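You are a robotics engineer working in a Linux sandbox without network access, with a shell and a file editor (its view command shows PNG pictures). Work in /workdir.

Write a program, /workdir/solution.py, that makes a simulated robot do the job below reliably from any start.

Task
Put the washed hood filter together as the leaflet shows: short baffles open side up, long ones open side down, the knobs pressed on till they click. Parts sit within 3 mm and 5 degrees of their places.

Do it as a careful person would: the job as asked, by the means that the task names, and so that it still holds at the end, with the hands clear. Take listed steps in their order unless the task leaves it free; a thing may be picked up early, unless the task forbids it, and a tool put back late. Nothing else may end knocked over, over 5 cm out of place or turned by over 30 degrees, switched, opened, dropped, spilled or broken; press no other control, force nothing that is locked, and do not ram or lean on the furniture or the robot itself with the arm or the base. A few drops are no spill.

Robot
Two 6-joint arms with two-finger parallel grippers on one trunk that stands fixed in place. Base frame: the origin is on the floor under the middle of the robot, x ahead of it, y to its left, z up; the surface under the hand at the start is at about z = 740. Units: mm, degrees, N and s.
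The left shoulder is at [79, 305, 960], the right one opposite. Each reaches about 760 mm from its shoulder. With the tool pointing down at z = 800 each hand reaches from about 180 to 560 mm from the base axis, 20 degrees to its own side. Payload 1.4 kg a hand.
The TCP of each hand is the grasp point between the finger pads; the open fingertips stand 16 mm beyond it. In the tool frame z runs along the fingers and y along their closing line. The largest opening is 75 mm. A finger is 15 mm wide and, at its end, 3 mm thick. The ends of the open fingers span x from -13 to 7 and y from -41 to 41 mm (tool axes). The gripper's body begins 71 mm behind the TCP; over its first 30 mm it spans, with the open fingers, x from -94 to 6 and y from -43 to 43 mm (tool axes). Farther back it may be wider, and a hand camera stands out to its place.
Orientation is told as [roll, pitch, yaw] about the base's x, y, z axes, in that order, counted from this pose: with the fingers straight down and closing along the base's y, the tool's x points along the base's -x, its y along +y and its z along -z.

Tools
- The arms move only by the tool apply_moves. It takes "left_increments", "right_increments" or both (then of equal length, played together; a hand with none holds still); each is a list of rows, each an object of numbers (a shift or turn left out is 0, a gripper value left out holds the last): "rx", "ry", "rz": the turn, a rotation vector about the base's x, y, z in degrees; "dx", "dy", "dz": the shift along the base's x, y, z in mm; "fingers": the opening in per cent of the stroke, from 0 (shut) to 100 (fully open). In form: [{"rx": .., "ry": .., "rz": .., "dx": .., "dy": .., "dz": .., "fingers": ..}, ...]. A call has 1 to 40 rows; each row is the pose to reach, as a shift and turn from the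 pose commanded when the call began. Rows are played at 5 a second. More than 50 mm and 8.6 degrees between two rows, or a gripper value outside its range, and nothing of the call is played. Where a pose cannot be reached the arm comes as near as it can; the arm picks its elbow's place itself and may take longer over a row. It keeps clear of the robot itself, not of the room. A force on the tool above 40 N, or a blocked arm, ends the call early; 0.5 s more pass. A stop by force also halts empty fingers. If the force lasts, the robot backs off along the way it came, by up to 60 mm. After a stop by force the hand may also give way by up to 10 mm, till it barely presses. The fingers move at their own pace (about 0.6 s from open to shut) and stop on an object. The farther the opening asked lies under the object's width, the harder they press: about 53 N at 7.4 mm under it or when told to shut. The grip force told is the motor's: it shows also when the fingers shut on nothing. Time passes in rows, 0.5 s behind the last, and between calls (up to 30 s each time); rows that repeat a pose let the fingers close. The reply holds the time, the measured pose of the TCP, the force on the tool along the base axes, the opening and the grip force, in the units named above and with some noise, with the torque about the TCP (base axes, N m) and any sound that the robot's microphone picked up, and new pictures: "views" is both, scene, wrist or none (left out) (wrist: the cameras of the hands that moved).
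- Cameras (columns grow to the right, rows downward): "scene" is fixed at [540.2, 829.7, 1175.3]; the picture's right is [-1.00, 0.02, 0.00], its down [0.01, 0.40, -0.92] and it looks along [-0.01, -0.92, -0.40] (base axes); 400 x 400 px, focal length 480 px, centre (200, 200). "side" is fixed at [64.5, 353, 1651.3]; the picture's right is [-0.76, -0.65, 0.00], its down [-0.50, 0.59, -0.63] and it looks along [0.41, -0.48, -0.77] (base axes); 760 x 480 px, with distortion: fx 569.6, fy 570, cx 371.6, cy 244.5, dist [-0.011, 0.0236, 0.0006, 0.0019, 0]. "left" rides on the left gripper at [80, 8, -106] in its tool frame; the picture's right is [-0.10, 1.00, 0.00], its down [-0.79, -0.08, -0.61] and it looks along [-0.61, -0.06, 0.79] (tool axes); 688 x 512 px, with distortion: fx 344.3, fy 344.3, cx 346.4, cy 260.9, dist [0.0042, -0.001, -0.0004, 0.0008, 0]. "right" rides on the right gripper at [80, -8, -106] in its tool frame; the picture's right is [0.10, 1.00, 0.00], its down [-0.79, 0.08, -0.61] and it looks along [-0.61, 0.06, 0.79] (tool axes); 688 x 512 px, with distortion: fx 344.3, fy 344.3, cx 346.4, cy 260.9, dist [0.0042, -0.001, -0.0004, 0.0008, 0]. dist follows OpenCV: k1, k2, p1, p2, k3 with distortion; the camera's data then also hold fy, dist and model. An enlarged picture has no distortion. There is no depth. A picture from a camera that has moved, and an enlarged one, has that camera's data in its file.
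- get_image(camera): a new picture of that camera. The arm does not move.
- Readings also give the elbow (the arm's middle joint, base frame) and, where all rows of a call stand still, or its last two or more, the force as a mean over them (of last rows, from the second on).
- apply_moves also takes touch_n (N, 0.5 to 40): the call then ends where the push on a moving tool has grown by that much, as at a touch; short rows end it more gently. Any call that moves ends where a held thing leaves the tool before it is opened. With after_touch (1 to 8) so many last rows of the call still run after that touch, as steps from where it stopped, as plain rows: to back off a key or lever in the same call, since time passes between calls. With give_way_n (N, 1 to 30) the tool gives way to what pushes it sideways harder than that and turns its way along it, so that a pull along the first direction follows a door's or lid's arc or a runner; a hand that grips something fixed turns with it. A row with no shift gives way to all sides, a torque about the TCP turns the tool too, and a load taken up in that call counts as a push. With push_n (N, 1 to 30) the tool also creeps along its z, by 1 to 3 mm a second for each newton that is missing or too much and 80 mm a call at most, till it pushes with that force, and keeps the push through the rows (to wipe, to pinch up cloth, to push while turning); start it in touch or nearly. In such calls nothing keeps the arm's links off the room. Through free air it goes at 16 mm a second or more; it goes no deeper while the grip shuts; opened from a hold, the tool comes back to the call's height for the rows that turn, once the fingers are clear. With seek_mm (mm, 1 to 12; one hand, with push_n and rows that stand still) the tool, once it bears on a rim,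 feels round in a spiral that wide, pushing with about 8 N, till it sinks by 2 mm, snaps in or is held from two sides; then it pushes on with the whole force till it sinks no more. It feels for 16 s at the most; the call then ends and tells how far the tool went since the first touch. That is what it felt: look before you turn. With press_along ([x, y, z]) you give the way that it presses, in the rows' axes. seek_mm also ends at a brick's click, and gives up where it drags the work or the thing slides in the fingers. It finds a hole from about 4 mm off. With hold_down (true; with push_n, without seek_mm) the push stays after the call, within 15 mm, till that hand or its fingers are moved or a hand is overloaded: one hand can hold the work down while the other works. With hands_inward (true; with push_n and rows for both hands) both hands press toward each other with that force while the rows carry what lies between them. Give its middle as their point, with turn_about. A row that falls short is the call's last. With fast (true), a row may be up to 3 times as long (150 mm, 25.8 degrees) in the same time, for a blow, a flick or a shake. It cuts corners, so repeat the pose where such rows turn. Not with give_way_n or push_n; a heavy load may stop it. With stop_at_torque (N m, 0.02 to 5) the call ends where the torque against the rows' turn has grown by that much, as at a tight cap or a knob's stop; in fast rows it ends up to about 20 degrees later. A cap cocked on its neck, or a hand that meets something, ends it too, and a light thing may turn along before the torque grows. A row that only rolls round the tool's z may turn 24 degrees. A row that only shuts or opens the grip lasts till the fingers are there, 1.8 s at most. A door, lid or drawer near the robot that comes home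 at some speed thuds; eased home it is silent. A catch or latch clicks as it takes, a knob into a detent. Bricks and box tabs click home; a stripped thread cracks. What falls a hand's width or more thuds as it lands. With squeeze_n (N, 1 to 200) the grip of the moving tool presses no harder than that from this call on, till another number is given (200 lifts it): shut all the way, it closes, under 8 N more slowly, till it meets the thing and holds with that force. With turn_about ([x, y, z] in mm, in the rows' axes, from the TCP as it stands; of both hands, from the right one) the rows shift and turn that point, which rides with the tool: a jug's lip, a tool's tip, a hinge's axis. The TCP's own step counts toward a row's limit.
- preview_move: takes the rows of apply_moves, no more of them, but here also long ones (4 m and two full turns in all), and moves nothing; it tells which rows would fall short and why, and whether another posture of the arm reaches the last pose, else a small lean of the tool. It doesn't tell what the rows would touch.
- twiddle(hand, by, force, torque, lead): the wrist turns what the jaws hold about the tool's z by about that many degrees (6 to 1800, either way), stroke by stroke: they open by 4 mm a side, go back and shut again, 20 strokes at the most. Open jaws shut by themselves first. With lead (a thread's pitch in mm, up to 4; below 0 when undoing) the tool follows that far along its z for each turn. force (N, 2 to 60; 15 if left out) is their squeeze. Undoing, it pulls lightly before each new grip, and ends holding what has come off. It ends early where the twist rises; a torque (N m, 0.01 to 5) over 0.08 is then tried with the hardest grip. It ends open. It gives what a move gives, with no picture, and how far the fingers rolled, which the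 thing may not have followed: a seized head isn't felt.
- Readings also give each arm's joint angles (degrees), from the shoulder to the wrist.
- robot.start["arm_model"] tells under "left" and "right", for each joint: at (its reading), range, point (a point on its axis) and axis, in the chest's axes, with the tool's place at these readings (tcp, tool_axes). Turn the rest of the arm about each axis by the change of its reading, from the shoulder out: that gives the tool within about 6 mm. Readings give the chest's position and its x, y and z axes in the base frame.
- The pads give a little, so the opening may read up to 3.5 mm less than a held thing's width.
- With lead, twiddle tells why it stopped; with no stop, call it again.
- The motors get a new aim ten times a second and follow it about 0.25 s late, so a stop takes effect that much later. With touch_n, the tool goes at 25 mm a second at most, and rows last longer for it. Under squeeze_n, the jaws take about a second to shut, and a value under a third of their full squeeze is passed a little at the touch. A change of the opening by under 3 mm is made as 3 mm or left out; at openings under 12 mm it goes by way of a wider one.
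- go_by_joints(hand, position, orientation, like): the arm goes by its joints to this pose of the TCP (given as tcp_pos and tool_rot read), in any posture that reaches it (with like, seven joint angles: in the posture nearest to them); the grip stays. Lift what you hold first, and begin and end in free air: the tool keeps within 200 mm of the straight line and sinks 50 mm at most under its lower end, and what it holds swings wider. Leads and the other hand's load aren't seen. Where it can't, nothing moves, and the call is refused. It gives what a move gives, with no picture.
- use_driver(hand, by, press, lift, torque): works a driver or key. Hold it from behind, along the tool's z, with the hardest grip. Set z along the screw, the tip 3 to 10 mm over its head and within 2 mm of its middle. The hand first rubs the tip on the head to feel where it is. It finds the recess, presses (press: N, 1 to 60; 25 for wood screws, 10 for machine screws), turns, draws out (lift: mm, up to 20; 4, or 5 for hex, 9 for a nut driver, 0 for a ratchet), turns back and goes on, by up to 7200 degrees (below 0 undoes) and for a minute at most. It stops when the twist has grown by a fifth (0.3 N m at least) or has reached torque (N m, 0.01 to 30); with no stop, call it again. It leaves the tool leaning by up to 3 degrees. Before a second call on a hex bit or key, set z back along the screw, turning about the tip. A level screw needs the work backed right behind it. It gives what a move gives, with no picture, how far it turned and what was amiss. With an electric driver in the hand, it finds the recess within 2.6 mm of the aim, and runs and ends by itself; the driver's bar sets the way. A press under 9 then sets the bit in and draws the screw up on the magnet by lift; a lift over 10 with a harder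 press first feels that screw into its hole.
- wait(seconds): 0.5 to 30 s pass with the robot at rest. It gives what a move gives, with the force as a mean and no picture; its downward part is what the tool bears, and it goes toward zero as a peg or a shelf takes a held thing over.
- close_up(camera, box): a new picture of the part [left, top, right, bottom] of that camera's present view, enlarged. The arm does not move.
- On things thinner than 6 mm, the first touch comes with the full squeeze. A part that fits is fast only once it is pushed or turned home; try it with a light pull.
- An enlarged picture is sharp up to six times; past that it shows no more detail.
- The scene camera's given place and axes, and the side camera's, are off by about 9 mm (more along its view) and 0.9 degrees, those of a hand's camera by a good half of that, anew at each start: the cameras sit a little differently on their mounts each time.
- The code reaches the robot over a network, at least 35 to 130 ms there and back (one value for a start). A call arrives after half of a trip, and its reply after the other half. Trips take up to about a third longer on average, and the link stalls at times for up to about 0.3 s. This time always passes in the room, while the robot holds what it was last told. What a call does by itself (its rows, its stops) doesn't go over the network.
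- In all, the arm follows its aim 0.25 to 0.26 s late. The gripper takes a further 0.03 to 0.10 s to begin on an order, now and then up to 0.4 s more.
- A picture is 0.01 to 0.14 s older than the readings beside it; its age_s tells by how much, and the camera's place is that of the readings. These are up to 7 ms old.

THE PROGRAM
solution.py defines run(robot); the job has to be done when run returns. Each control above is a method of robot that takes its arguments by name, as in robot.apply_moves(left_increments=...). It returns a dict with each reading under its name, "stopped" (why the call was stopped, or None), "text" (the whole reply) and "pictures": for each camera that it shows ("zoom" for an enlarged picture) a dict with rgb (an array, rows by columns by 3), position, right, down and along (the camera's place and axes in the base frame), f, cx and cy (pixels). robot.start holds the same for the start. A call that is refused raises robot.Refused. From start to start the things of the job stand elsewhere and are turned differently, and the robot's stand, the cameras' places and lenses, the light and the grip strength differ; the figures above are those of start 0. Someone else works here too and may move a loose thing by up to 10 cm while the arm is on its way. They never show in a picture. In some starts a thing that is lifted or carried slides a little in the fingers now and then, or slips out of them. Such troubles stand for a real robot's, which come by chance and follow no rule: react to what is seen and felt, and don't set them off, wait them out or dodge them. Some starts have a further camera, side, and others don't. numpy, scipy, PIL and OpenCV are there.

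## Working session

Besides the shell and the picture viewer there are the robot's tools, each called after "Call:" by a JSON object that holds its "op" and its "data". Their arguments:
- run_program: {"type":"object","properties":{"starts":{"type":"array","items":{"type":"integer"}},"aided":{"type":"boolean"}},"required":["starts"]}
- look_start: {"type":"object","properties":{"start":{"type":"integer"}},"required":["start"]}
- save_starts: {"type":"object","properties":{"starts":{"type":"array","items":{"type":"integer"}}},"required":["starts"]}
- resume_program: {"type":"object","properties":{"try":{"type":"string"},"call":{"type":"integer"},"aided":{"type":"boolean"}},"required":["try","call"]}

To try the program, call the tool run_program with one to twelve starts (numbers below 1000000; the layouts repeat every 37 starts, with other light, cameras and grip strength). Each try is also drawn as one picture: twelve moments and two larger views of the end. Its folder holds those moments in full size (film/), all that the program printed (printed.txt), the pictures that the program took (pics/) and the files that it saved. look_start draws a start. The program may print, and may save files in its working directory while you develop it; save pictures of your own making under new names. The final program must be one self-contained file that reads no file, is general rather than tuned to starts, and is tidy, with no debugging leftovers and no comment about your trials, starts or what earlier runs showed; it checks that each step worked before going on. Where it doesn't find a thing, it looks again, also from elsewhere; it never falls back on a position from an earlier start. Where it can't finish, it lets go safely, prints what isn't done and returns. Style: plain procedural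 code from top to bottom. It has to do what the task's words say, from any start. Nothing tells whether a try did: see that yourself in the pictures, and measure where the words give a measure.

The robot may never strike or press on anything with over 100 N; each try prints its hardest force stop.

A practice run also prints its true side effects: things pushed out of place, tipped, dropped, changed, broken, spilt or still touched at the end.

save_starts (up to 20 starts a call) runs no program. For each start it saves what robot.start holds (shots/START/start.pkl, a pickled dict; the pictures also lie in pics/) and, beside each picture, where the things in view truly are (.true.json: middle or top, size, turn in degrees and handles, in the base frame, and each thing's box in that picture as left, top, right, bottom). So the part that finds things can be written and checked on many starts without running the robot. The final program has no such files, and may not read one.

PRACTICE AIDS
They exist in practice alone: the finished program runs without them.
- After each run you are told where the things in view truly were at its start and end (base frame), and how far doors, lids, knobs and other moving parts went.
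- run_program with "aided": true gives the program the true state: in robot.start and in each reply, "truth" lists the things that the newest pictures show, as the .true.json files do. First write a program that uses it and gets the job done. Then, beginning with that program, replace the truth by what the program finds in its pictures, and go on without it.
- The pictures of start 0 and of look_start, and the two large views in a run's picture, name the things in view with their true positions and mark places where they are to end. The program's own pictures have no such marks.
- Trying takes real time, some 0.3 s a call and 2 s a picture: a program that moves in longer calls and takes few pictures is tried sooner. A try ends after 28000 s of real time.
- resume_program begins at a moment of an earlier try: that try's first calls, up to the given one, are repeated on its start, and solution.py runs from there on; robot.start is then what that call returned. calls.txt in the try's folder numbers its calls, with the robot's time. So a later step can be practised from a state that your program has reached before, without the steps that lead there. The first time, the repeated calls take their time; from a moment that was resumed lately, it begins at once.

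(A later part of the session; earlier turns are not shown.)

```bash
cd /workdir; cat src/b_vision.py
```

```text
# ---------------------------------------------------------------- fitting shapes to a picture

def shot_of(picture):
    """A hand's picture without its distortion, its colours balanced on the grey of the gripper."""
    up = np.array([picture[axis][2] for axis in ("right", "down", "along")])
    f, centre = picture["f"], np.array([picture["cx"], picture["cy"]]) - 0.5
    lens = [np.array([[f, 0, centre[0]], [0, fy, centre[1]], [0, 0, 1]]) for fy in (picture.get("fy", f), f)]
    maps = cv2.initUndistortRectifyMap(lens[0], np.array(picture.get("dist", [0] * 5), float), None, lens[1],
                                       picture["rgb"].shape[1::-1], cv2.CV_32F)
    rgb = cv2.remap(picture["rgb"], *maps, cv2.INTER_CUBIC, borderMode=cv2.BORDER_REPLICATE)
    cast = np.median(rgb[400:500, 250:430], axis=(0, 1)) + 1
    rgb = np.float32(rgb * (cast.mean() / cast))
    tone = cv2.GaussianBlur(np.log(rgb + 25), (0, 0), 0.7)
    return Record(rgb=rgb, f=f, centre=centre, size=np.array(rgb.shape[1::-1]), up=up, tone=tone,
                  grey=np.clip((0.44 - np.ptp(tone, axis=2)) / 0.2, 0.02, 1))


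def pixels(shot, points):
    return shot.centre + shot.f * points[:, :2] / np.maximum(points[:, 2:], 1)


def in_picture(shot, points):
    u = pixels(shot, points)
    return (points[:, 2] > 15) & (u > 3).all(1) & (u < shot.size - 4).all(1)


def behind(solids, T, points, grow):
    """Which points the bodies at T hide; T and the points are in the camera's axes."""
    back = inv(T)
    rays, hidden = points @ back[:3, :3].T, np.zeros(len(points), bool)
    for s in solids:
        slope = s.planes[:, :3] @ rays.T + 1e-9
        t = -(s.planes @ back[:, 3] - grow)[:, None] / slope
        hidden |= np.where(slope < 0, t, 0).max(0, initial=0) < np.where(slope > 0, t, 1).min(0, initial=1)
    return hidden


def visible(shot, form, T, screens):
    """The edge points that show. Screens are (bodies, pose, margin) that may stand before them."""
    points, rays = apply(T, form.points), form.points - inv(T)[:3, 3]
    front1, front2 = np.sum(rays * form.n1, 1) < 0, np.sum(rays * form.n2, 1) < 0
    crease = front1 & (np.sum(form.n1 * form.n2, 1) < 0.9)
    index = np.flatnonzero(((front1 != front2) | crease) & in_picture(shot, points))
    for solids, place, grow in list(screens) + [(form.solids, T, -0.15)]:
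        index = index[~behind(solids, place, points[index], grow)]
    return index


def edges_of(shot, form, T, index, prior):
    """Where these edge points lie in the picture, and how they move across the edge with the pose."""
    points, along = apply(T, form.points[index]), form.along[index] @ T[:3, :3].T
    depth = points[:, 2:]
    tangent = along[:, :2] - points[:, :2] * along[:, 2:] / depth
    length = norm(tangent, axis=1, keepdims=True) + 1e-9
    tangent /= length
    normal = tangent[:, ::-1] * (-1, 1)
    slope = (np.c_[normal, -np.sum(normal * points[:, :2], 1)[:, None] / depth] * shot.f / depth) @ T[:3, :3]
    J = np.c_[slope, np.radians(np.cross(form.points[index], slope))]
    n1, n2, up = form.n1[index], form.n2[index], shot.up @ T[:3, :3]
    upper, lower = np.where((n1 @ up > n2 @ up)[:, None], [n1, n2], [n2, n1])
    on_top = upper @ up > 0.5
    inward = on_top * np.sign(np.sum(slope * (upper * np.sum(n1 * n2, 1, keepdims=True) - lower), 1))
    weight = form.weight[index] * np.where(on_top, 1, 0.6) * np.minimum(1, length * shot.f / depth)[:, 0]
    leverage = weight * np.sum(J @ inv((J.T * weight) @ J + 30 * inv(prior)) * J, 1)
    return Record(at=pixels(shot, points), tangent=tangent, normal=normal, J=J, weight=weight,
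                  inward=inward[:, None], share=(weight / weight.sum() + leverage / leverage.sum()) / 2)


def contrast(shot, edges, reach):
    """The strength of the picture's edges, every half pixel across each of the shape's edges.

    Where the shape has a top face, an edge counts only as far as that side of it is grey.
    """
    def sample(image, across, along):
        u = (edges.at + along * edges.tangent)[:, None] + across[..., None] * edges.normal[:, None]
        return cv2.remap(image, np.float32(u), None, cv2.INTER_LINEAR, borderMode=cv2.BORDER_REPLICATE)

    across = np.arange(-reach - 0.5, reach + 0.6, 0.5)
    tone = sum(sample(shot.tone, across, k) for k in range(-2, 3)) / 5
    grey = np.where(edges.inward, sample(shot.grey, across[1:-1] + 2 * edges.inward, 0), 1)
    return norm(tone[:, 2:] - tone[:, :-2], axis=2), grey


def rough_fit(shot, form, T, prior, screens, seed):
    """The best of many poses drawn round T."""
    random = np.random.default_rng(seed)
    edges = edges_of(shot, form, T, random.permutation(visible(shot, form, T, screens))[:500], prior)
    spread = np.sqrt(np.sum(edges.J @ prior * edges.J, 1))
    reach = int(np.clip(3 * np.percentile(spread, 95), 8, 60))
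    strength, grey = contrast(shot, edges, reach)
    strength = np.float32(grey * strength / (strength + 0.08))
    tries = random.normal(size=(4000, 6)) @ np.linalg.cholesky(prior).T
    for blur in np.geomspace(reach / 6, 0.8, 7):
        ridge = cv2.GaussianBlur(strength, (0, 1), 2 * blur) - cv2.GaussianBlur(strength, (0, 1), 8 * blur)
        ridge[:, [0, -1]] = 0
        column = np.clip(np.rint(2 * (tries @ edges.J.T + reach)), 0, 4 * reach).astype(int)
        score = ridge[np.arange(len(ridge)), column] @ edges.share
        score = score / max(score.max(), 1e-6) - 0.01 * np.sum(tries @ inv(prior) * tries, 1)
        best = tries[np.argsort(-score)[:50]]
        near = inv((edges.J.T * edges.share) @ edges.J / (0.6 * blur) ** 2 + 4 * inv(prior))
        tries = np.vstack([best, np.repeat(best, 20, 0) + random.normal(size=(1000, 6)) @ np.linalg.cholesky(near).T])
    return T @ twist(best[0])


def fine_fit(shot, form, T, expected, prior, screens):
    """Draws the shape's edges onto the picture's. Gives the pose, a score, and the pose's covariance."""
    for reach, widths in ((6, np.geomspace(3, 1.2, 8)), (4, (1.2, 1, 0.8, 0.7, 0.6, 0.6))):
        index = visible(shot, form, T, screens)
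        if len(index) < 12:
            return Record(pose=T, score=0, covariance=prior)
        edges = edges_of(shot, form, T, index, prior)
        strength, grey = contrast(shot, edges, reach)
        a, b, c = strength[:, :-2], strength[:, 1:-1], strength[:, 2:]
        vertex = np.clip(0.5 * (a - c) / np.minimum(a - 2 * b + c, -1e-9), -0.5, 0.5)
        offset = 0.5 * (np.arange(1, 4 * reach) + vertex) - reach
        clear = np.maximum(b - 0.012, 0) * ((b > a) & (b >= c))
        clear = grey[:, 1:-1] * clear / (clear + 0.04)
        step, gone = np.zeros(6), between(expected, T)
        for width in widths:
            miss = offset - (edges.J @ step)[:, None]
            match = clear * np.exp(-0.5 * (miss / width) ** 2)
            total = match.sum(1) + 1e-9
            weighted = edges.J.T * edges.weight * total / (total + 0.25) / (2 * width) ** 2
            covariance = inv(weighted @ edges.J + inv(prior))
            step += covariance @ (weighted @ (np.sum(match * miss, 1) / total) - inv(prior) @ (step + gone))
        T = T @ twist(step)
    match = (clear * np.exp(-0.5 * miss ** 2)).max(1)
    return Record(pose=T, score=match @ edges.share, covariance=covariance, match=match, edges=edges)


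def fit(shot, form, T, prior, screens=()):
    if len(visible(shot, form, T, screens)) < 12:
        return Record(pose=T, score=0, covariance=prior)
    starts = [T] + [rough_fit(shot, form, T, prior, screens, seed) for seed in range(2)]
    fits = [fine_fit(shot, form, start, T, 4 * prior, screens) for start in starts]
    return max(fits, key=lambda f: f.score - 0.006 * between(T, f.pose) @ inv(prior) @ between(T, f.pose))


def camera_mount(reply, hand):
    """Where the camera sits on the tool, measured from the fingertips in its own picture."""
    picture = reply["pictures"][hand]
    left, _, right = np.linalg.svd(np.c_[picture["right"], picture["down"], picture["along"]])
    camera = pose(picture["position"])
    camera[:3, :3] = left @ right
    tips = shape(finger_solids(reply[hand + "_width"]), 2)
    tips.weight *= np.clip((tips.points[:, 2] + 30) / 30, 1e-3, 1)
    shot, T = shot_of(picture), inv(camera) @ read_tool(reply, hand)
    shot.up = T[:3, 2]
    return inv(fit(shot, tips, T, np.diag(np.square([4, 4, 5, 0.08, 0.08, 0.08]))).pose)


# ---------------------------------------------------------------- spotting things by their colour

CELL = 2.5
GRID = np.stack(np.meshgrid(np.arange(170, 830, CELL), np.arange(-650, 700, CELL), indexing="ij"), -1)
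SHOWS_AT = {"frame": 14, "short": 7, "long": 12.8, "bar": 5.5, "knob": 14}   # height of the face seen from above

def zones(kind, x, y):
    """The parts of a thing's outline seen from above: those on it and those round it."""
    x, y, (length, width, _) = np.abs(x), np.abs(y), SHAPES[kind].high
    if kind == "knob":
        return [np.hypot(x, y) < 9], [np.abs(np.hypot(x, y) - 22) < 4]
    if kind == "frame":
        return ([(np.abs(x - 83) < 13) & (y < 125), (np.abs(y - 132) < 7) & (x < 90)],
                [(np.abs(x - 116) < 8) & (y < 140), (np.abs(y - 157) < 8) & (x < 100)])
    on = y < width - 3
    return ([on & (x < length - 3), on & (np.abs(x - length + 9) < 6)],
            [(np.abs(y - width - 9) < 4) & (x < length), on & (np.abs(x - length - 9) < 6)])


def stencil(kind, yaw):
    half = int(norm(SHAPES[kind].high[:2]) / CELL) + 10
    x, y = np.mgrid[-half:half + 1, -half:half + 1] * CELL
    c, s = np.cos(np.radians(yaw)), np.sin(np.radians(yaw))
    on, around = zones(kind, c * x + s * y, c * y - s * x)
    return [np.float32(sum(z / z.sum() for z in group) / len(group) / 2) for group in (on, around)]


def from_above(shot, eye, height, screens):
    """The picture laid onto a level plane: how metallic and how dark each cell is, zero where unseen."""
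    points = apply(inv(eye), np.c_[GRID.reshape(-1, 2), np.full(GRID.size // 2, height)])
    seen = in_picture(shot, points) & (norm(points, axis=1) < 2.2 * (eye[2, 3] - height))
    for solids, place, grow in screens:
        seen[seen] = ~behind(solids, place, points[seen], grow)
    u = pixels(shot, points).reshape(GRID.shape).astype(np.float32)
    rgb = cv2.remap(cv2.GaussianBlur(shot.rgb, (0, 0), 1), u, None, cv2.INTER_LINEAR) + np.float32(1)
    seen, light = seen.reshape(GRID.shape[:2]), rgb.max(2)
    dark = np.clip((0.55 - light / (np.median(light[seen]) if seen.any() else 255)) / 0.1, -1, 1)
    metal = np.minimum(np.clip((rgb.min(2) / light - 0.75) / 0.06, -1, 1), -dark)
    return np.float32(metal * seen), np.float32(dark * seen), np.float32(seen)


def spot(shot, eye, kind, screens, least, unseen=0):
    """Level poses at which the picture shows something like this kind of thing, each with a score.

    Up to a third of the outline that is out of sight counts as unseen: 1 for it, -1 against it.
    """
    def under(layer, weights):
        return cv2.filter2D(layer, -1, weights, borderType=cv2.BORDER_CONSTANT)

    metal, dark, seen = from_above(shot, eye, REST_Z + SHOWS_AT[kind], screens)
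    yaws = [0] if kind == "knob" else np.arange(-90, 90, 2 if kind == "bar" else 4)
    scores = []
    for yaw in yaws:
        on, around = stencil(kind, yaw)
        if kind == "knob":
            score = under(np.maximum(dark, np.minimum(metal, 0)), on) - under(dark, around)
        else:
            score = under(metal, on - around)
        scores.append(score + unseen * np.minimum(1 - under(seen, on + around), 0.33) if unseen else score)
    best, which, found = np.max(scores, 0), np.argmax(scores, 0), []
    while best.max() > least and len(found) < 8:
        cell = np.unravel_index(best.argmax(), best.shape)
        T = pose((*GRID[cell], REST_Z), (0, 0, yaws[which[cell]]))
        found.append((best[cell], T))
        best[(np.abs((GRID - GRID[cell]) @ T[:2, :2]) < SHAPES[kind].high[:2] + 12).all(2)] = 0
    return found


# ---------------------------------------------------------------- what is known, and how well

# An arm's error: its base's pose, its joints' zeros, their sag and play under weight, and its tool's pose.
ARM_SPREAD = np.r_[4, 4, 4, 0.6, 0.6, 0.6, [1.5] * 6, [0.15] * 6, [0.2] * 6, 3, 3, 3, 1.5, 1.5, 1.5]
ARM_DRIFT = np.r_[[0] * 24, 0.5, 0.5, 0.5, 0.1, 0.1, 0.1]    # what 200 mm of travel add to it
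ARM_RATTLE = 0.12 * (np.arange(30) == 6)                     # no weight takes up the first joint's play
ON_TRAY = (15, 15, 0.3, 0.2, 0.1, 6)


def begin(robot):
    kinds = ["frame"] + [kind for kind, places in PLACES.items() for _ in places]
    things = [Record(kind=kind, form=SHAPES[kind], pose=None, holder=None, place=None, lost=True,
                     slot=np.arange(6) + 60 + 6 * i) for i, kind in enumerate(kinds)]
    arms = {hand: Record(slot=np.arange(30) + 30 * i, mount=camera_mount(robot.start, hand), slack=np.zeros(6),
                         clarity=0.6, last_look=read_tool(robot.start, hand)) for i, hand in enumerate(HANDS)}
    spread = np.r_[ARM_SPREAD, ARM_SPREAD, np.ones(6 * len(things))]
    return Record(robot=robot, reply=robot.start, heard="", arms=arms, things=things, frame=things[0],
                  state=np.zeros(len(spread)), covariance=np.diag(spread ** 2))


def joints(job, hand):
    return joints_for(hand, read_tool(job.reply, hand))


def tool(job, hand, q=None, state=None):
    """The true pose of the tool at these readings of the joints."""
    q = joints(job, hand) if q is None else q
    base, zero, sag, play, tip = (job.state if state is None else state)[job.arms[hand].slot].reshape(5, 6)
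    root, torques = pose(shoulder(hand)), gravity_torques(hand, q)
    q = q + zero + sag * torques + play * np.tanh(torques / 0.1)
    return root @ twist(base) @ inv(root) @ forward(hand, q) @ twist(tip)


def aim(job, hand, T):
    """The readings of the joints at which the tool truly is at T."""
    q = joints_for(hand, T)
    for _ in range(2):
        q = joints_for(hand, forward(hand, q) @ inv(tool(job, hand, q)) @ T)
    return q


def camera(job, hand, state=None):
    return tool(job, hand, state=state) @ job.arms[hand].mount


def where(job, thing, state=None):
    """A thing's pose in the base frame. Its own pose is kept in the axes of its holder: a hand or the frame."""
    own = thing.pose if state is None else thing.pose @ twist(state[thing.slot])
    if thing.holder == "frame":
        return where(job, job.frame, state) @ own
    return tool(job, thing.holder, state=state) @ own if thing.holder else own


def suppose(job, thing, T, spread, holder=None):
    """Forgets what was known about a thing's pose and starts anew from T."""
    thing.pose, thing.holder, thing.lost = T, holder, False
    job.covariance[thing.slot] = job.covariance[:, thing.slot] = 0
    doubt(job, thing, spread)


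def doubt(job, thing, spread):
    job.covariance[thing.slot, thing.slot] += np.square(spread) * (1, 1, 1, 1, 1, thing.kind != "knob") + 1e-3


def lose(job, thing):
    """Keeps only the pose at which a thing was last believed to be."""
    thing.pose, thing.holder, thing.place, thing.lost = where(job, thing), None, None, True


def known(job):
    return [thing for thing in job.things if not (thing.lost or thing.holder == "frame" and job.frame.lost)]


def covers(job, thing, point, margin=8):
    """Whether a point lies over or under a thing that stands upright."""
    T = where(job, thing)
    return bool((np.abs(apply(inv(T), (*point[:2], T[2, 3]))[:2]) < thing.form.high[:2] + margin).all())


def listen(job, reply):
    job.heard += "".join(line for line in reply["text"].splitlines() if line.startswith("heard"))
    return reply


def photo(job, hand):
    arm, now = job.arms[hand], read_tool(job.reply, hand)
    travel = min(norm(between(arm.last_look, now) * (1, 1, 1, 3, 3, 3)) / 200 + 0.05, 2)
    job.covariance[arm.slot, arm.slot] += travel * ARM_DRIFT ** 2 + ARM_RATTLE ** 2
    arm.last_look = now
    shot = shot_of(listen(job, job.robot.get_image(camera=hand))["pictures"][hand])
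    shot.hand = hand
    return shot


def screens_in(job, shot, things, grow=0.7):
    back = inv(camera(job, shot.hand))
    return ([(hand_solids(job.reply[hand + "_width"]), back @ tool(job, hand), 1.5) for hand in HANDS]
            + [(thing.form.solids, back @ where(job, thing), grow) for thing in things])


def track(job, shot, thing, found=None, leeway=30):
    """Looks for a thing where it is expected, at most about leeway beside that, and learns from the fit."""
    def view(state):
        return inv(camera(job, shot.hand, state)) @ where(job, thing, state)

    arm = job.arms[shot.hand]
    expected, J = view(job.state), np.zeros((6, len(job.state)))
    for i in {*thing.slot, *job.frame.slot, *arm.slot, *job.arms.get(thing.holder, arm).slot}:
        J[:, i] = between(expected, view(job.state + 0.01 * (np.arange(len(job.state)) == i))) / 0.01
    ray = np.r_[inv(expected)[:3, 3], 0, 0, 0]
    blur = np.diag(np.square([0.15, 0.15, 0.15, 0.1, 0.1, 0.1]))
    blur += np.outer(ray, ray) * (0.002 if thing is job.frame else 0.005) ** 2
    spread = J @ job.covariance @ J.T
    if found is None:
        beside = np.diag([1, 1, 1, 0, 0, 1.5]) - np.outer(ray, ray) / (ray @ ray)
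        screens = screens_in(job, shot, [other for other in known(job) if other is not thing])
        found = fit(shot, thing.form, expected, inv(inv(spread + 4 * blur) + beside / leeway ** 2), screens)
    surprise, total = between(expected, found.pose), spread + found.covariance + blur
    if found.score < 0.62 * arm.clarity or surprise @ inv(total) @ surprise > 45:
        return False
    if thing is job.frame:
        arm.clarity += 0.2 * (found.score + 0.04 - arm.clarity)
    gain = job.covariance @ J.T @ inv(total)
    job.state += gain @ surprise
    job.covariance -= gain @ total @ gain.T
    for other in job.things:
        if other.pose is not None:
            other.pose = other.pose @ twist(job.state[other.slot])
        job.state[other.slot] = 0
    return True


def find_frame(job, shot):
    """Enters the frame if the picture shows it. The camera may still be tilted some degrees from its reading."""
    frame, screens, spots = job.frame, screens_in(job, shot, []), []
    for tilt in (-6, -3, 0, 3, 6):
        eye = camera(job, shot.hand) @ spin(x=tilt)
        spots += [(score, inv(eye) @ T, T) for score, T in spot(shot, eye, "frame", screens, 0.4)]
    inside = [thing for thing in job.things if thing.holder == "frame"]
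    prior = np.diag(np.square([10, 10, 12, 3, 3, 3]))
    for _, seen_at, T in sorted(spots, key=lambda s: -s[0])[:6]:
        if frame.pose is not None and T[:3, 0] @ frame.pose[:3, 0] < 0:
            seen_at, T = seen_at @ spin(z=180), T @ spin(z=180)
        found = Record(pose=seen_at)
        for spread in (prior, prior / 9):
            contents = [(thing.form.solids, found.pose @ thing.pose, 0.7) for thing in inside]
            found = fit(shot, frame.form, found.pose, spread, screens + contents)
        if found.score > 0.68 * job.arms[shot.hand].clarity:
            suppose(job, frame, T, (40, 40, 0.3, 0.2, 0.1, 8) if frame.pose is None else (40, 40, 2, 1, 1, 8))
            frame.lost = not track(job, shot, frame, found)
            if not frame.lost:
                return


def enter_parts(job, shot):
    """Enters the parts, not seen before, that the picture shows lying on their trays."""
    eye, screens, spots = camera(job, shot.hand), screens_in(job, shot, []), []
    for kind in PLACES:
        least, unseen = {"bar": (0.68, 0.5), "knob": (0.7, 0)}.get(kind, (0.76, -1))
        spots += [(score, kind, T) for score, T in spot(shot, eye, kind, screens, least, unseen)]
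    for _, kind, T in sorted(spots, key=lambda s: -s[0]):
        there = [thing for thing in known(job) if covers(job, thing, T[:3, 3])]
        new = [thing for thing in job.things if thing.kind == kind and thing.pose is None]
        if there and there[0].kind == kind and there[0].holder is None:
            track(job, shot, there[0])
        elif new and not there:
            suppose(job, new[0], T, ON_TRAY)
            if not track(job, shot, new[0], leeway=3):
                new[0].pose, new[0].lost = None, True


def find_again(job, shot, thing):
    """Enters a lost part if the picture shows it, lying in any way, among what is not otherwise explained."""
    eye, kind = camera(job, shot.hand), thing.kind
    others = [other for other in known(job) if kind != "knob" or other.kind == "knob"]
    spots = spot(shot, eye, kind, screens_in(job, shot, others, 4), 0.6, 0.5)
    guesses = [thing.pose] + [T @ lying(kind, turn) for _, T in spots[:3] for turn in [pose()] + TIPPED[kind]]
    prior = np.diag(np.square((5, 5, 5, 12, 8, 0.1) if kind == "knob" else (8, 5, 5, 8, 3, 3)))
    screens = screens_in(job, shot, known(job))
    found = max((fit(shot, thing.form, inv(eye) @ T, prior, screens) for T in guesses), key=lambda f: f.score)
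    if found.score > 0.75 * job.arms[shot.hand].clarity:
        suppose(job, thing, eye @ found.pose, (5, 5, 5, 5, 5, 5))
        track(job, shot, thing, found)
```

```bash
cd /workdir; cat src/c_motion.py
```

```text
# ---------------------------------------------------------------- moving

BODY = hand_solids(75)[2:] + [solid(apply(pose((86, 0, -114), (0, -37, 0)), box(-14, 14, -22, 22, -14, 14).points))]
BODY_POINTS = np.vstack([s.points for s in BODY])
BALLS = np.array([(0, 0, -15, 45), (-45, 0, -80, 65), (-44, 0, -160, 55), (-44, 0, -230, 50), (80, 0, -110, 40)])
TIP_POINTS = np.array([(x, y, 16) for x in (-6.5, 6.5) for y in (-20, 20)])


def row_for(start, T, opening):
    names = ("dx", "dy", "dz", "rx", "ry", "rz")
    row = dict(zip(names, map(float, np.r_[T[:3, 3] - start[:3, 3], turn_of(T @ inv(start))])))
    return row if opening is None else dict(row, fingers=opening / 0.75)


def send(job, hand, rows, **options):
    job.reply = listen(job, job.robot.apply_moves(**{hand + "_increments": rows}, **options))
    return job.reply["stopped"] is None


def move(job, hand, poses, opening=None):
    """Goes through these true poses, leading each joint by its friction. False if it was stopped."""
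    arm, path = job.arms[hand], [joints(job, hand)]
    for T in poses:
        q = np.clip(aim(job, hand, T), LOWEST, HIGHEST)
        way = [forward(hand, p) for p in np.linspace(path[-1], q, 5)]
        steps = np.array([between(A, B) for A, B in zip(way, way[1:])])
        count = 4 * max(norm(steps[:, :3], axis=1).max() / 32, norm(steps[:, 3:], axis=1).max() / 5.8)
        path += list(np.linspace(path[-1], q, int(count) + 2)[1:])
    for first in range(1, len(path), 40):
        start, slack, rows = forward(hand, path[first - 1]), arm.slack, []
        for before, q in zip(path[first - 1:], path[first:first + 40]):
            arm.slack = np.clip(arm.slack + 4 * (q - before), -FRICTION, FRICTION)
            rows.append(row_for(start, forward(hand, q + arm.slack - slack), opening))
        if not send(job, hand, rows):
            return False
    return True


def straight(A, B, step=10):
    d = between(A, B)
    count = int(norm(d[:3]) / step) + 1
    return [A @ twist(d * (i + 1) / count) for i in range(count)]


def settle(job, hand, T, tolerance, tries=4):
    """Moves straight to T and corrects until the readings agree. False if it was stopped."""
    for _ in range(tries):
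        off = between(T, tool(job, hand))
        size = norm(off * (1, 1, 1, 1.5, 1.5, 1.5))
        if size < tolerance:
            break
        if not move(job, hand, straight(tool(job, hand), T @ twist(off * min(0.4, 0.7 / size)))):
            return False
    return True


def set_fingers(job, hand, opening):
    send(job, hand, [{"fingers": opening / 0.75}] * 2)


def held_by(job, hand):
    return next((thing for thing in known(job) if thing.holder == hand), None)


def drawn_back(T, distance):
    return T @ pose((0, 0, -distance))


def at_safe_height(job, hand, T):
    """T, raised until the hand and its load pass over the frame and all that stands on it."""
    thing, points = held_by(job, hand), [BODY_POINTS, TIP_POINTS]
    if thing:
        points.append(apply(thing.pose, thing.form.corners))
    safe = REST_Z + 60 + 22 * any(other.kind == "bar" and other.holder == "frame" for other in job.things)
    return raised(T, max(0, safe - apply(T, np.vstack(points))[:, 2].min()))


def travel(job, hand, T, opening=None):
    """Goes up, over everything on the table, and down to T."""
    start = tool(job, hand)
    over = [at_safe_height(job, hand, P) for P in (start, T)]
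    way = [at_safe_height(job, hand, tool(job, hand, q)) for q in np.linspace(*(aim(job, hand, P) for P in over), 5)]
    return move(job, hand, straight(start, over[0], 25) + way + straight(over[1], T, 20), opening)


def park(job, hand):
    T = pose((300, 380 * SIDE[hand], 930)) @ leaning(10)
    if norm(between(tool(job, hand), T)) > 90:
        travel(job, hand, T)


# ---------------------------------------------------------------- choosing poses

def strain(job, hand, T):
    """How near a pose takes an arm to the ends of its joints; infinite beyond them."""
    q = joints_for(hand, T)
    if (np.minimum(q - LOWEST, HIGHEST - q) < (-6, -6, -17, -6, -6, -6)).any():
        return np.inf
    q = aim(job, hand, T)
    margin = np.minimum(q - LOWEST, HIGHEST - q)
    return np.sum((12 / margin) ** 2) if margin.min() > 2.5 else np.inf


def obstacles(job, but, T):
    """Points on the other things near T."""
    points = np.vstack([apply(where(job, thing), thing.form.points) for thing in known(job) if thing is not but])
    distance = norm(points - T[:3, 3], axis=1)
    return np.vstack([points[:1], points[::2][distance[::2] < 90], points[::5][distance[::5] < 260]])


def crowding(T, points, fingers):
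    """A price for how close the gripper at T comes to the table and to these points."""
    local = apply(inv(T), points)
    room = min(apply(T, BODY_POINTS)[:, 2].min() - REST_Z - 6, -depth_in(BODY, local).max())
    return (np.inf if room < 3 else (6 / room) ** 2) + 6 * np.clip(depth_in(fingers, local).max() + 1, 0, 5)


def gap(A, B):
    """About how far apart two grippers are."""
    a, b = apply(A, BALLS[:, :3]), apply(B, BALLS[:, :3])
    return (norm(a[:, None] - b, axis=2) - BALLS[:, 3] - BALLS[:, 3:]).min()


def view_pose(job, hand, point, distance, facing=0.3):
    """A pose from which the hand's camera sees the point clear of the fingers and of the other hand.

    The hand faces straight ahead (0), away from its shoulder (1), or in between.
    """
    x, y, _ = point - shoulder(hand)
    options, other = [], tool(job, OTHER[hand])
    for lean in range(-20, 45, 5):
        for more in (0, 40, 80, 130):
            for share in (facing, 1):
                T = spin(z=share * np.degrees(np.arctan2(y, x))) @ leaning(lean)
                T[:3, 3] = point - apply(T @ job.arms[hand].mount, (distance + more) * np.array([0, -0.29, 0.96]))
                T = at_safe_height(job, hand, T)
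                price = min(strain(job, hand, T), 99 - lean) + (lean + 20) / 30 + more / 20 + 3 * share
                options.append((price + max(0, 45 - gap(T, other)), T))
    return min(options, key=lambda option: option[0])[1]


PICK_GAP = {"short": 20.5, "long": 17, "bar": 22, "knob": 20}   # how much wider than a part the fingers come down
FREE_GAP = {"short": 11.5, "long": 8, "bar": 14, "knob": 14}    # and how much wider they open to let go


def tip_depth(lean):
    """How far the fingers' lowest corner lies under the TCP."""
    return 16 * np.cos(np.radians(lean)) + 6.5 * np.abs(np.sin(np.radians(lean)))


def pinch(price, width, point, roll, lean, depth):
    """A grasp, in a part's axes, whose fingertips reach this deep beyond the point."""
    return Record(price=price, width=width, pose=drawn_back(pose(point, (roll, 0, 0)) @ leaning(lean), 16 - depth))


def grasps(kind):
    """The ways to hold a part that lies the right way up."""
    if kind == "knob":
        return [pinch(0.03 * abs(lean - 20), 22, (0, 0, 14), 0, lean, 9) for lean in (10, 20, 30, 38, 44, 49, 54)]
    if kind == "bar":
        return [pinch((roll / 50) ** 2 + abs(lean - 10) / 25 + abs(x) / 15, 5.6, (x, 0, 33.5), roll, lean, 9)
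                for roll in (-60, -52, -42, -28, 0, 28, 42, 52, 60) for lean in (-20, -5, 10, 25) for x in (-20, 0, 20)]
    sides = [(1.4, -16.2), (1.4, 16.2)] if kind == "short" else [(33.7, 0)]
    return [pinch(abs(lean - 15) / 30 + abs(x + 25) / 30, width,
                  (x - 11 * np.sin(np.radians(lean)), y, 4 + tip_depth(lean)), 0, lean, 16)
            for lean in (0, 10, 20, 28, 35, 40) for x in (0, -25, -40, -50) for width, y in sides]


def righting_grasps(kind):
    """The ways to hold a part that lies on its side or its back."""
    if kind == "knob":
        return [pinch(1 - depth / 6, 21, (0, 0, 12), 0, lean, depth) for lean in range(-165, 181, 15) for depth in (3, 6)]
    if kind == "bar":
        sides = [(5.5, 0, 2.75, roll, 2) for roll in (-90, 90)]
    else:
        sides = [(12.85, 0, 6.4, roll, 0) for roll in (-90, 90)]
        sides += [(33.7, 0, 7, 180, 0)] if kind == "short" else [(1.4, y, 7, 180, 0) for y in (-16.2, 16.2)]
    return [pinch(abs(lean) / 30, width, (0, y, z), roll, lean, depth)
            for width, y, z, roll, depth in sides for lean in (-15, 0, 15, 30)]


def likenesses(kind):
    """The turns that leave a part looking the same."""
    return [spin(z=angle) for angle in range(0, 360, 15 if kind == "knob" else 180)]


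def reaches(job, hand, thing, T, options, spare):
    """For each grasp: the price of holding the part at T, and the best way round for it."""
    points, result = obstacles(job, thing, T), []
    floor = min(REST_Z, apply(T, thing.form.corners)[:, 2].min()) + 1
    swept = {width: [solid(np.vstack([a.points, b.points])) for a, b in zip(finger_solids(width), finger_solids(width + spare))]
             for width in {grasp.width for grasp in options}}
    for grasp in options:
        best, fingers = (np.inf, T), swept[grasp.width]
        tips = np.vstack([finger.points for finger in fingers])
        for turned in (T @ S for S in likenesses(thing.kind)):
            hold = turned @ grasp.pose
            price = strain(job, hand, hold) if apply(hold, tips)[:, 2].min() > floor else np.inf
            if price < best[0]:
                price = max(price, strain(job, hand, raised(hold, 45))) + crowding(hold, points, fingers)
                best = min(best, (price, turned), key=lambda option: option[0])
        result.append(best)
    return result


def carry_plan(hand, start, options, picks, drops, extra=0):
    """The cheapest grasp with which a hand takes a part at start and sets it down. Extra is paid on top."""
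    prices = [grasp.price + pick[0] + drop[0] for grasp, pick, drop in zip(options, picks, drops)]
    i = int(np.argmin(prices))
    return Record(price=prices[i] + extra, hand=hand, width=options[i].width, final=False,
                  grasp=inv(start) @ picks[i][1] @ options[i].pose, goal=drops[i][1] @ inv(picks[i][1]) @ start)


def rests(job, thing, place):
    """Free spots where one hand can leave a part for the other."""
    if thing.kind in ("short", "long"):
        spots = [job.frame.pose @ P for P in PLACES[thing.kind] if P is not place and abs(P[1, 3]) < 90]
        others = [other for other in known(job) if other.kind == thing.kind]
    else:
        spots = [bar.home @ pose((x, 0, 0)) for bar in job.things if bar.kind == "bar"
                 for x in ((-60, 0, 60) if thing.kind == "knob" else (0,))]
        others = [other for other in known(job) if other is not job.frame]
    return [T for T in spots if not any(covers(job, other, T[:3, 3]) for other in others if other is not thing)]


def route(job, thing, start, place):
    """The first leg of the cheapest way from start to the place, priced as a whole."""
    options, narrow = grasps(thing.kind), FREE_GAP[thing.kind]
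    picks = {hand: reaches(job, hand, thing, start, options, PICK_GAP[thing.kind] - 4) for hand in HANDS}
    drops = {hand: reaches(job, hand, thing, job.frame.pose @ place, options, narrow) for hand in HANDS}
    plans = [carry_plan(hand, start, options, picks[hand], drops[hand]) for hand in HANDS]
    for plan in plans:
        plan.final = True
    if min(plan.price for plan in plans) > 5:
        for rest in rests(job, thing, place):
            stops = {hand: reaches(job, hand, thing, rest, options, narrow) for hand in HANDS}
            onward = min(carry_plan(hand, rest, options, stops[hand], drops[hand]).price for hand in HANDS)
            plans += [carry_plan(hand, start, options, picks[hand], stops[hand], 2 + onward) for hand in HANDS]
    return min(plans, key=lambda plan: plan.price)


def righting_plan(job, thing):
    """The cheapest way to set a tipped part down so that it falls upright, or else onto its side."""
    kind, start = thing.kind, where(job, thing)
    options = righting_grasps(kind)
    if kind == "knob":
        turns = [(0, pose())] + [(6, turn) for turn in TIPPED[kind][:-1:2]] * (start[2, 2] < -0.7)
    else:
        rolls = (100, 115) if start[2, 2] < -0.7 else (15, 30, 45)
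        turns = [(roll / 20, spin(x=side * roll)) for roll in rolls for side in (-1, 1)]
    middle = apply(start, thing.form.corners).mean(0)
    spots = [(3, pose((*middle[:2], REST_Z), (0, 0, heading(start))))] * (not covers(job, job.frame, middle, 30))
    spots += [(0, other.home) for other in job.things if other.kind == kind
              and not any(covers(job, t, other.home[:3, 3]) for t in known(job) if t is not thing)]
    plans = []
    for hand in HANDS:
        picks = reaches(job, hand, thing, start, options, FREE_GAP[kind])
        usable = [i for i, pick in enumerate(picks) if pick[0] < np.inf] or [0]
        held, picks = [options[i] for i in usable], [picks[i] for i in usable]
        for price, T in spots:
            for more, turn in turns:
                drops = reaches(job, hand, thing, raised(T, 1) @ lying(kind, turn), held, FREE_GAP[kind] / 2)
                plans.append(carry_plan(hand, start, held, picks, drops, price + more))
    return min(plans, key=lambda plan: plan.price)


def hook_plan(job, thing, start, wall, opening):
    """The cheapest way to reach with the tips of the open fingers behind a wall that lies across start."""
    points, hooks = obstacles(job, thing, start), []
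    for hand in HANDS:
        for lean in (20, 30, 36, 42, 46):
            T = start @ pose((wall + 6 + 8 * np.tan(np.radians(lean)), 0, 5)) @ leaning(lean) @ pose((-6.5, 0, -16))
            hooks.append(Record(price=strain(job, hand, T) + crowding(T, points, finger_solids(opening)) + lean / 40,
                                hand=hand, grasp=inv(where(job, thing)) @ T, opening=opening))
    return min(hooks, key=lambda hook: hook.price)


def drag_plan(job, thing, place):
    """The cheapest way to draw a far baffle nearer and bring it to the place from there."""
    start = max((thing.pose @ spin(z=90) @ S for S in likenesses(thing.kind)), key=lambda T: T[0, 0])
    plan = hook_plan(job, thing, start, -15.5 if thing.kind == "short" else 17, 72)
    pulls = [-distance * np.r_[start[:2, 0], 0] for distance in (40, 70, 100, 130)]
    prices = [route(job, thing, pose(pull) @ thing.pose, place).price + norm(pull) / 60 for pull in pulls]
    plan.price, plan.pull = min(plan.price, 50) + min(prices) + 2, pulls[int(np.argmin(prices))]
    return plan


def frame_drag_plan(job):
    """How to draw the frame a little nearer, by its teeth, where the arms do not reach every stud."""
    def hardest(T):
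        return max(min(strain(job, hand, T @ place @ S @ grasp.pose) for hand in HANDS
                       for S in likenesses("knob") for grasp in grasps("knob")[:-1]) for place in PLACES["knob"])

    start = max((job.frame.pose @ S for S in likenesses("frame")), key=lambda T: T[0, 0])
    plan = hook_plan(job, job.frame, start, -66.1, PITCH - 3)
    pulls = [-distance * start[:3, 0] for distance in (0, 20, 30, 40)]
    plan.pull = min(pulls, key=lambda pull: min(hardest(pose(pull) @ start), 100 - norm(pull)) + norm(pull) / 5)
    return plan
```

```bash
cd /workdir; cat src/d_job.py
```

```text
# ---------------------------------------------------------------- looking round

def look_at(job, hand, point, distance=300, facing=0.3):
    park(job, OTHER[hand])
    travel(job, hand, view_pose(job, hand, np.array([*point[:2], REST_Z + 10]), distance, facing), 75)
    shot = photo(job, hand)
    shot.has_frame = not job.frame.lost and track(job, shot, job.frame)
    return shot


def search(job, thing, near, hands=HANDS):
    """Looks for a thing that is not where it was expected, from near to far."""
    hands = [hand for hand in hands if not held_by(job, hand)]
    points = sorted(((x, y) for x in (330, 450, 570, 680) for y in range(-510, 600, 170)), key=lambda p: norm(p - near[:2]))
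    views = [(hand, near) for hand in sorted(hands, key=lambda hand: -SIDE[hand] * near[1]) if SIDE[hand] * near[1] > -150]
    views += [(hand, point) for point in points for hand in hands if SIDE[hand] * point[1] >= 0]
    for hand, point in views:
        shot = look_at(job, hand, point)
        if thing is job.frame:
            find_frame(job, shot)
        elif thing.pose is None:
            enter_parts(job, shot)
        else:
            find_again(job, shot, thing)
        if not thing.lost:
            return True
    return False


def survey(job):
    """Finds the frame, learns both arms' errors from it, and finds the parts. Gives what it misses."""
    frame = job.frame
    for hand in HANDS:
        if frame.lost or not look_at(job, hand, frame.pose[:3, 3], 330).has_frame:
            frame.lost = True
            if not search(job, frame, np.array([550, 40]) if frame.pose is None else frame.pose[:3, 3], [hand]):
                return [frame]
        x, y = frame.pose[:2, 3]
        look_at(job, hand, (x, y), 230, 1)
        enter_parts(job, look_at(job, hand, (x - 210, y), 320))
        for ahead in (390, 500, 610):
            beside = [t.pose[1, 3] for t in known(job) if t.kind in ("short", "long") and (t.pose[1, 3] - y) * SIDE[hand] > 0]
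            enter_parts(job, look_at(job, hand, (ahead, np.mean(beside or [y + 350 * SIDE[hand]])), 320))
    for thing in job.things:
        alike = [other.pose[:3, 3] for other in known(job) if other.kind == thing.kind]
        if thing.lost and not search(job, thing, max(alike or [frame.pose[:3, 3]], key=lambda p: p[0]) + (30, 0, 0)):
            return [thing]
        thing.home = thing.pose
    return []


def sight(job, hand, thing):
    """Finds a lying thing again from close by, or else gives it up as lost."""
    shot = photo(job, hand)
    if thing is not job.frame:
        track(job, shot, job.frame)
    if not track(job, shot, thing):
        lose(job, thing)
    return not thing.lost


def sits(job, thing, place):
    """Whether a part is seen to be in its place."""
    T = inv(job.frame.pose @ place) @ where(job, thing)
    askew = 0 if thing.kind == "knob" else abs(T[1, 0])
    return (np.abs(T[:3, 3]) < (3.2, 3.2, 3.8)).all() and askew < 0.04 and T[2, 2] > 0.985 and abs(T[2, 0]) < (
        0.17 if thing.kind == "knob" else 0.04)


# ---------------------------------------------------------------- handling parts

def approach(job, thing, plan, opening):
    """Brings the open fingers to the planned pose at a thing, looking twice on the way."""
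    hand = plan.hand
    park(job, OTHER[hand])
    travel(job, hand, raised(drawn_back(where(job, thing) @ plan.grasp, 20), 30), opening)
    for distance in (20, 0):
        doubt(job, thing, (2, 2, 0.3, 0.3, 0.3, 0.5))
        if not sight(job, hand, thing):
            return False
        settle(job, hand, drawn_back(where(job, thing) @ plan.grasp, distance), 1.5, 3)
    return True


def holds(job, plan):
    width = job.reply[plan.hand + "_width"]
    return width > 0.3 and abs(width + 1 - plan.width) < 4


def let_go(job, thing, plan):
    """Opens the fingers a little and draws them back, to where the camera sees the part."""
    hand = plan.hand
    set_fingers(job, hand, plan.width + FREE_GAP[thing.kind])
    out = drawn_back(tool(job, hand), 22)
    back = -35 * np.r_[(out @ job.arms[hand].mount)[:2, 2], 0] * (thing.kind != "bar")
    move(job, hand, straight(tool(job, hand), out) + [raised(out, 18), at_safe_height(job, hand, pose(back) @ raised(out, 18))])


def pick(job, thing, plan):
    if not approach(job, thing, plan, plan.width + PICK_GAP[thing.kind]):
        return False
    set_fingers(job, plan.hand, 0)
    if not holds(job, plan):
        let_go(job, thing, plan)
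        doubt(job, thing, (3, 3, 2, 3, 2, 2))
        return False
    missed = between(plan.grasp, inv(where(job, thing)) @ tool(job, plan.hand)) * (1, 0, 1, 0, 1, 0)
    suppose(job, thing, inv(plan.grasp @ twist(missed)), (3, 1, 2.5, 1.5, 3, 1.2), plan.hand)
    return True


def line_up(job, thing, plan, goal, height, eyes):
    """Brings the held part this high over its goal, which is given in the frame's axes.

    False if the frame is not seen.
    """
    blind = 0
    for _ in range(6):
        shots = [photo(job, eye) for eye in eyes]
        if not any([track(job, shot, job.frame) for shot in shots]):
            blind += 1
            if blind == 3:
                return False
            doubt(job, job.frame, (4, 4, 0, 0, 0, 1.5))
        elif not any([track(job, shot, thing) for shot in shots]):
            doubt(job, thing, (6, 1, 4, 2, 8, 1))
        else:
            target = raised(job.frame.pose @ goal, height)
            off = between(target, where(job, thing))
            if norm(off[:2]) < 1.2 and -1.5 < off[2] < 5 and abs(off[5]) * thing.form.high[0] < 70 and norm(off[3:5]) < 2.5:
                break
            settle(job, plan.hand, raised(target, np.clip(off[2] - 1, 0, 2.5)) @ inv(thing.pose), 1.1, 2)
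            doubt(job, thing, (0.3, 0, 0.3, 0, 0.3, 0))
        if not holds(job, plan):
            break
    return True


def lower(job, hand, T):
    """Lowers the tool to T. Where something bars the way, it takes the pressure off and gives False."""
    move(job, hand, straight(tool(job, hand), T, 5))
    short = tool(job, hand)[2, 3] - T[2, 3]
    extra = short * (2 < short < 7)
    if extra:
        move(job, hand, [raised(tool(job, hand), -extra)])
        short = tool(job, hand)[2, 3] - T[2, 3]
    if short > 4.5 and not job.reply["stopped"]:
        send(job, hand, [{"dz": float(min(short + extra, 30))}])
    return short <= 4.5


def press_on(job, hand, T):
    """Feels for the stud with the held knob and presses until it clicks, with the tool at T."""
    settle(job, hand, raised(T, 11.5), 1, 3)
    job.heard = ""
    for options in ({"seek_mm": 4, "push_n": 26}, {"push_n": 30}):
        send(job, hand, [{"dz": 0.0}] * 15, press_along=[0, 0, -1], **options)
        if "snap" in job.heard or tool(job, hand)[2, 3] - T[2, 3] > 9:
            break
    send(job, hand, [{"dz": 0.0}])
    return "snap" in job.heard or tool(job, hand)[2, 3] - T[2, 3] < 2


def put_in(job, thing, plan):
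    """Sets the held part into the frame, trying again where it rides up on something."""
    hand, kind, goal = plan.hand, thing.kind, plan.goal
    height = (26 if kind in ("short", "long") else 42) - goal[2, 3]
    eyes = [hand, OTHER[hand]] if kind == "bar" else [hand]
    inward = -1.4 * np.sign(goal[1, 3]) if kind == "short" and abs(goal[1, 3]) > 90 else 0
    for x, y in ((0, 0), (0, 0), (-1.3, 0), (1.3, 0), (0, -1.3), (0, 1.3), (0, 0)):
        aimed = pose((x, y + inward, 0)) @ goal
        hover = raised(job.frame.pose @ aimed, height + 10) @ inv(thing.pose)
        if norm((hover - tool(job, hand))[:2, 3]) > 15:
            travel(job, hand, hover)
            if kind == "bar" and holds(job, plan):
                ends = apply(job.frame.pose @ goal, [(x, 0, 15) for x in (-110, 110)])
                travel(job, eyes[1], view_pose(job, eyes[1], max(ends, key=lambda p: p[1] * SIDE[eyes[1]]), 250, 1), 75)
        else:
            move(job, hand, straight(tool(job, hand), hover))
        if holds(job, plan) and not line_up(job, thing, plan, aimed, height, eyes):
            job.frame.lost = True
            if search(job, job.frame, job.frame.pose[:3, 3]):
                park(job, OTHER[hand])
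                continue
            job.frame.lost = False
        if not holds(job, plan):
            return
        seat = job.frame.pose @ aimed @ inv(thing.pose)
        if press_on(job, hand, seat) if kind == "knob" else lower(job, hand, seat):
            thing.fast = kind == "knob"
            break
        doubt(job, thing, (1, 0.3, 1, 1, 2, 0.5))
    else:
        goal = inv(job.frame.pose) @ where(job, thing)
    suppose(job, thing, goal, (1.5, 1.5, 1.5, 2, 1.2, 0.7), "frame")
    doubt(job, job.frame, (1, 1, 0, 0, 0, 0.3))
    let_go(job, thing, plan)
    if not thing.fast:
        sight(job, eyes[-1], thing)
    park(job, OTHER[hand])


def put_by(job, thing, plan):
    """Sets the held part down beside the frame."""
    hand, goal = plan.hand, job.frame.pose @ plan.goal
    travel(job, hand, raised(goal, 15) @ inv(thing.pose))
    if holds(job, plan):
        shot = photo(job, hand)
        track(job, shot, job.frame)
        track(job, shot, thing)
        lower(job, hand, goal @ inv(thing.pose))
        suppose(job, thing, goal, (3, 3, 1, 1, 1, 2))
        let_go(job, thing, plan)
        if goal[2, 2] > 0.99:
            sight(job, hand, thing)
        else:
            lose(job, thing)


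def carry(job, thing, plan):
    inside = covers(job, job.frame, plan.goal[:3, 3])
    plan.goal, thing.fast = inv(job.frame.pose) @ plan.goal, False
    if pick(job, thing, plan):
        (put_in if inside else put_by)(job, thing, plan)
    if thing.holder in HANDS:
        lose(job, thing)


def drag(job, thing, plan):
    hand, distance = plan.hand, norm(plan.pull)
    if approach(job, thing, plan, plan.opening):
        start = where(job, thing) @ plan.grasp
        for part in np.linspace(0, 1 + 6 / distance, 2 + int(distance / 45))[1:]:
            move(job, hand, straight(tool(job, hand), pose(part * plan.pull) @ start, 12))
        move(job, hand, straight(tool(job, hand), raised(pose(-4 * plan.pull / distance) @ tool(job, hand), 50)))
        thing.pose = pose(plan.pull) @ thing.pose
        lose(job, thing)


# ---------------------------------------------------------------- the job

def fill(job, kind, place):
    """Brings a part of this kind to the place. True once it is seen to sit there."""
    loose = [thing for thing in job.things if thing.kind == kind and thing.place is None]
    thing = min(loose, key=lambda t: where(job, t)[0, 3] - 1000 * covers(job, job.frame, where(job, t)[:3, 3]))
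    thing.fast = False
    for _ in range(10):
        if thing.lost and not search(job, thing, thing.pose[:3, 3]):
            return False
        start = where(job, thing)
        if thing.fast or sits(job, thing, place):
            suppose(job, thing, inv(job.frame.pose) @ start, (1, 1, 1, 1, 1, 0.5), "frame")
            thing.place = place
            return True
        plan = route(job, thing, start, place) if start[2, 2] > 0.7 else righting_plan(job, thing)
        if plan.price > 8 and kind in ("short", "long") and not covers(job, job.frame, start[:3, 3]):
            pull = drag_plan(job, thing, place)
            if pull.price < plan.price and (start[2, 2] > 0.7 or plan.price == np.inf):
                drag(job, thing, pull)
                continue
        if plan.price == np.inf:
            return False
        carry(job, thing, plan)
    return False


def review(job, kind):
    """Looks whether all parts of this kind still sit in their places; those that do not are given up as lost."""
    doubtful = [thing for thing in job.things if thing.kind == kind and not thing.fast]
    for hand in sorted(HANDS, key=lambda hand: norm(tool(job, hand)[:2, 3] - job.frame.pose[:2, 3])):
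        if doubtful:
            shot = look_at(job, hand, job.frame.pose[:3, 3], 270)
            doubtful = [thing for thing in doubtful if not (track(job, shot, thing) and sits(job, thing, thing.place))]
    for thing in doubtful:
        lose(job, thing)
    return not doubtful


def assemble(job):
    """Does the leaflet's steps in their order. Gives what could not be done, or None."""
    for thing in survey(job):
        return f"a part ({thing.kind}) was not found, so nothing is assembled"
    plan = frame_drag_plan(job)
    if norm(plan.pull) > 0:
        drag(job, job.frame, plan)
        if not search(job, job.frame, job.frame.pose[:3, 3]):
            return "the frame was not found again, so nothing is assembled"
    for kind, places in PLACES.items():
        parts = [thing for thing in job.things if thing.kind == kind]
        supply = np.mean([thing.home[:3, 3] for thing in parts], axis=0)
        for _ in range(3):
            for place in sorted(places, key=lambda P: -norm((job.frame.pose @ P)[:3, 3] - supply)):
                if not any(thing.place is place for thing in parts) and not fill(job, kind, place):
                    return f"a part ({kind}) could not be put in its place; the steps after it are left undone"
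            if review(job, kind):
                break
    return None


def run(robot):
    job = begin(robot)
    trouble = assemble(job)
    for hand in HANDS:
        park(job, hand)
    print(f"Not done: {trouble}." if trouble else "The filter is assembled.")
```

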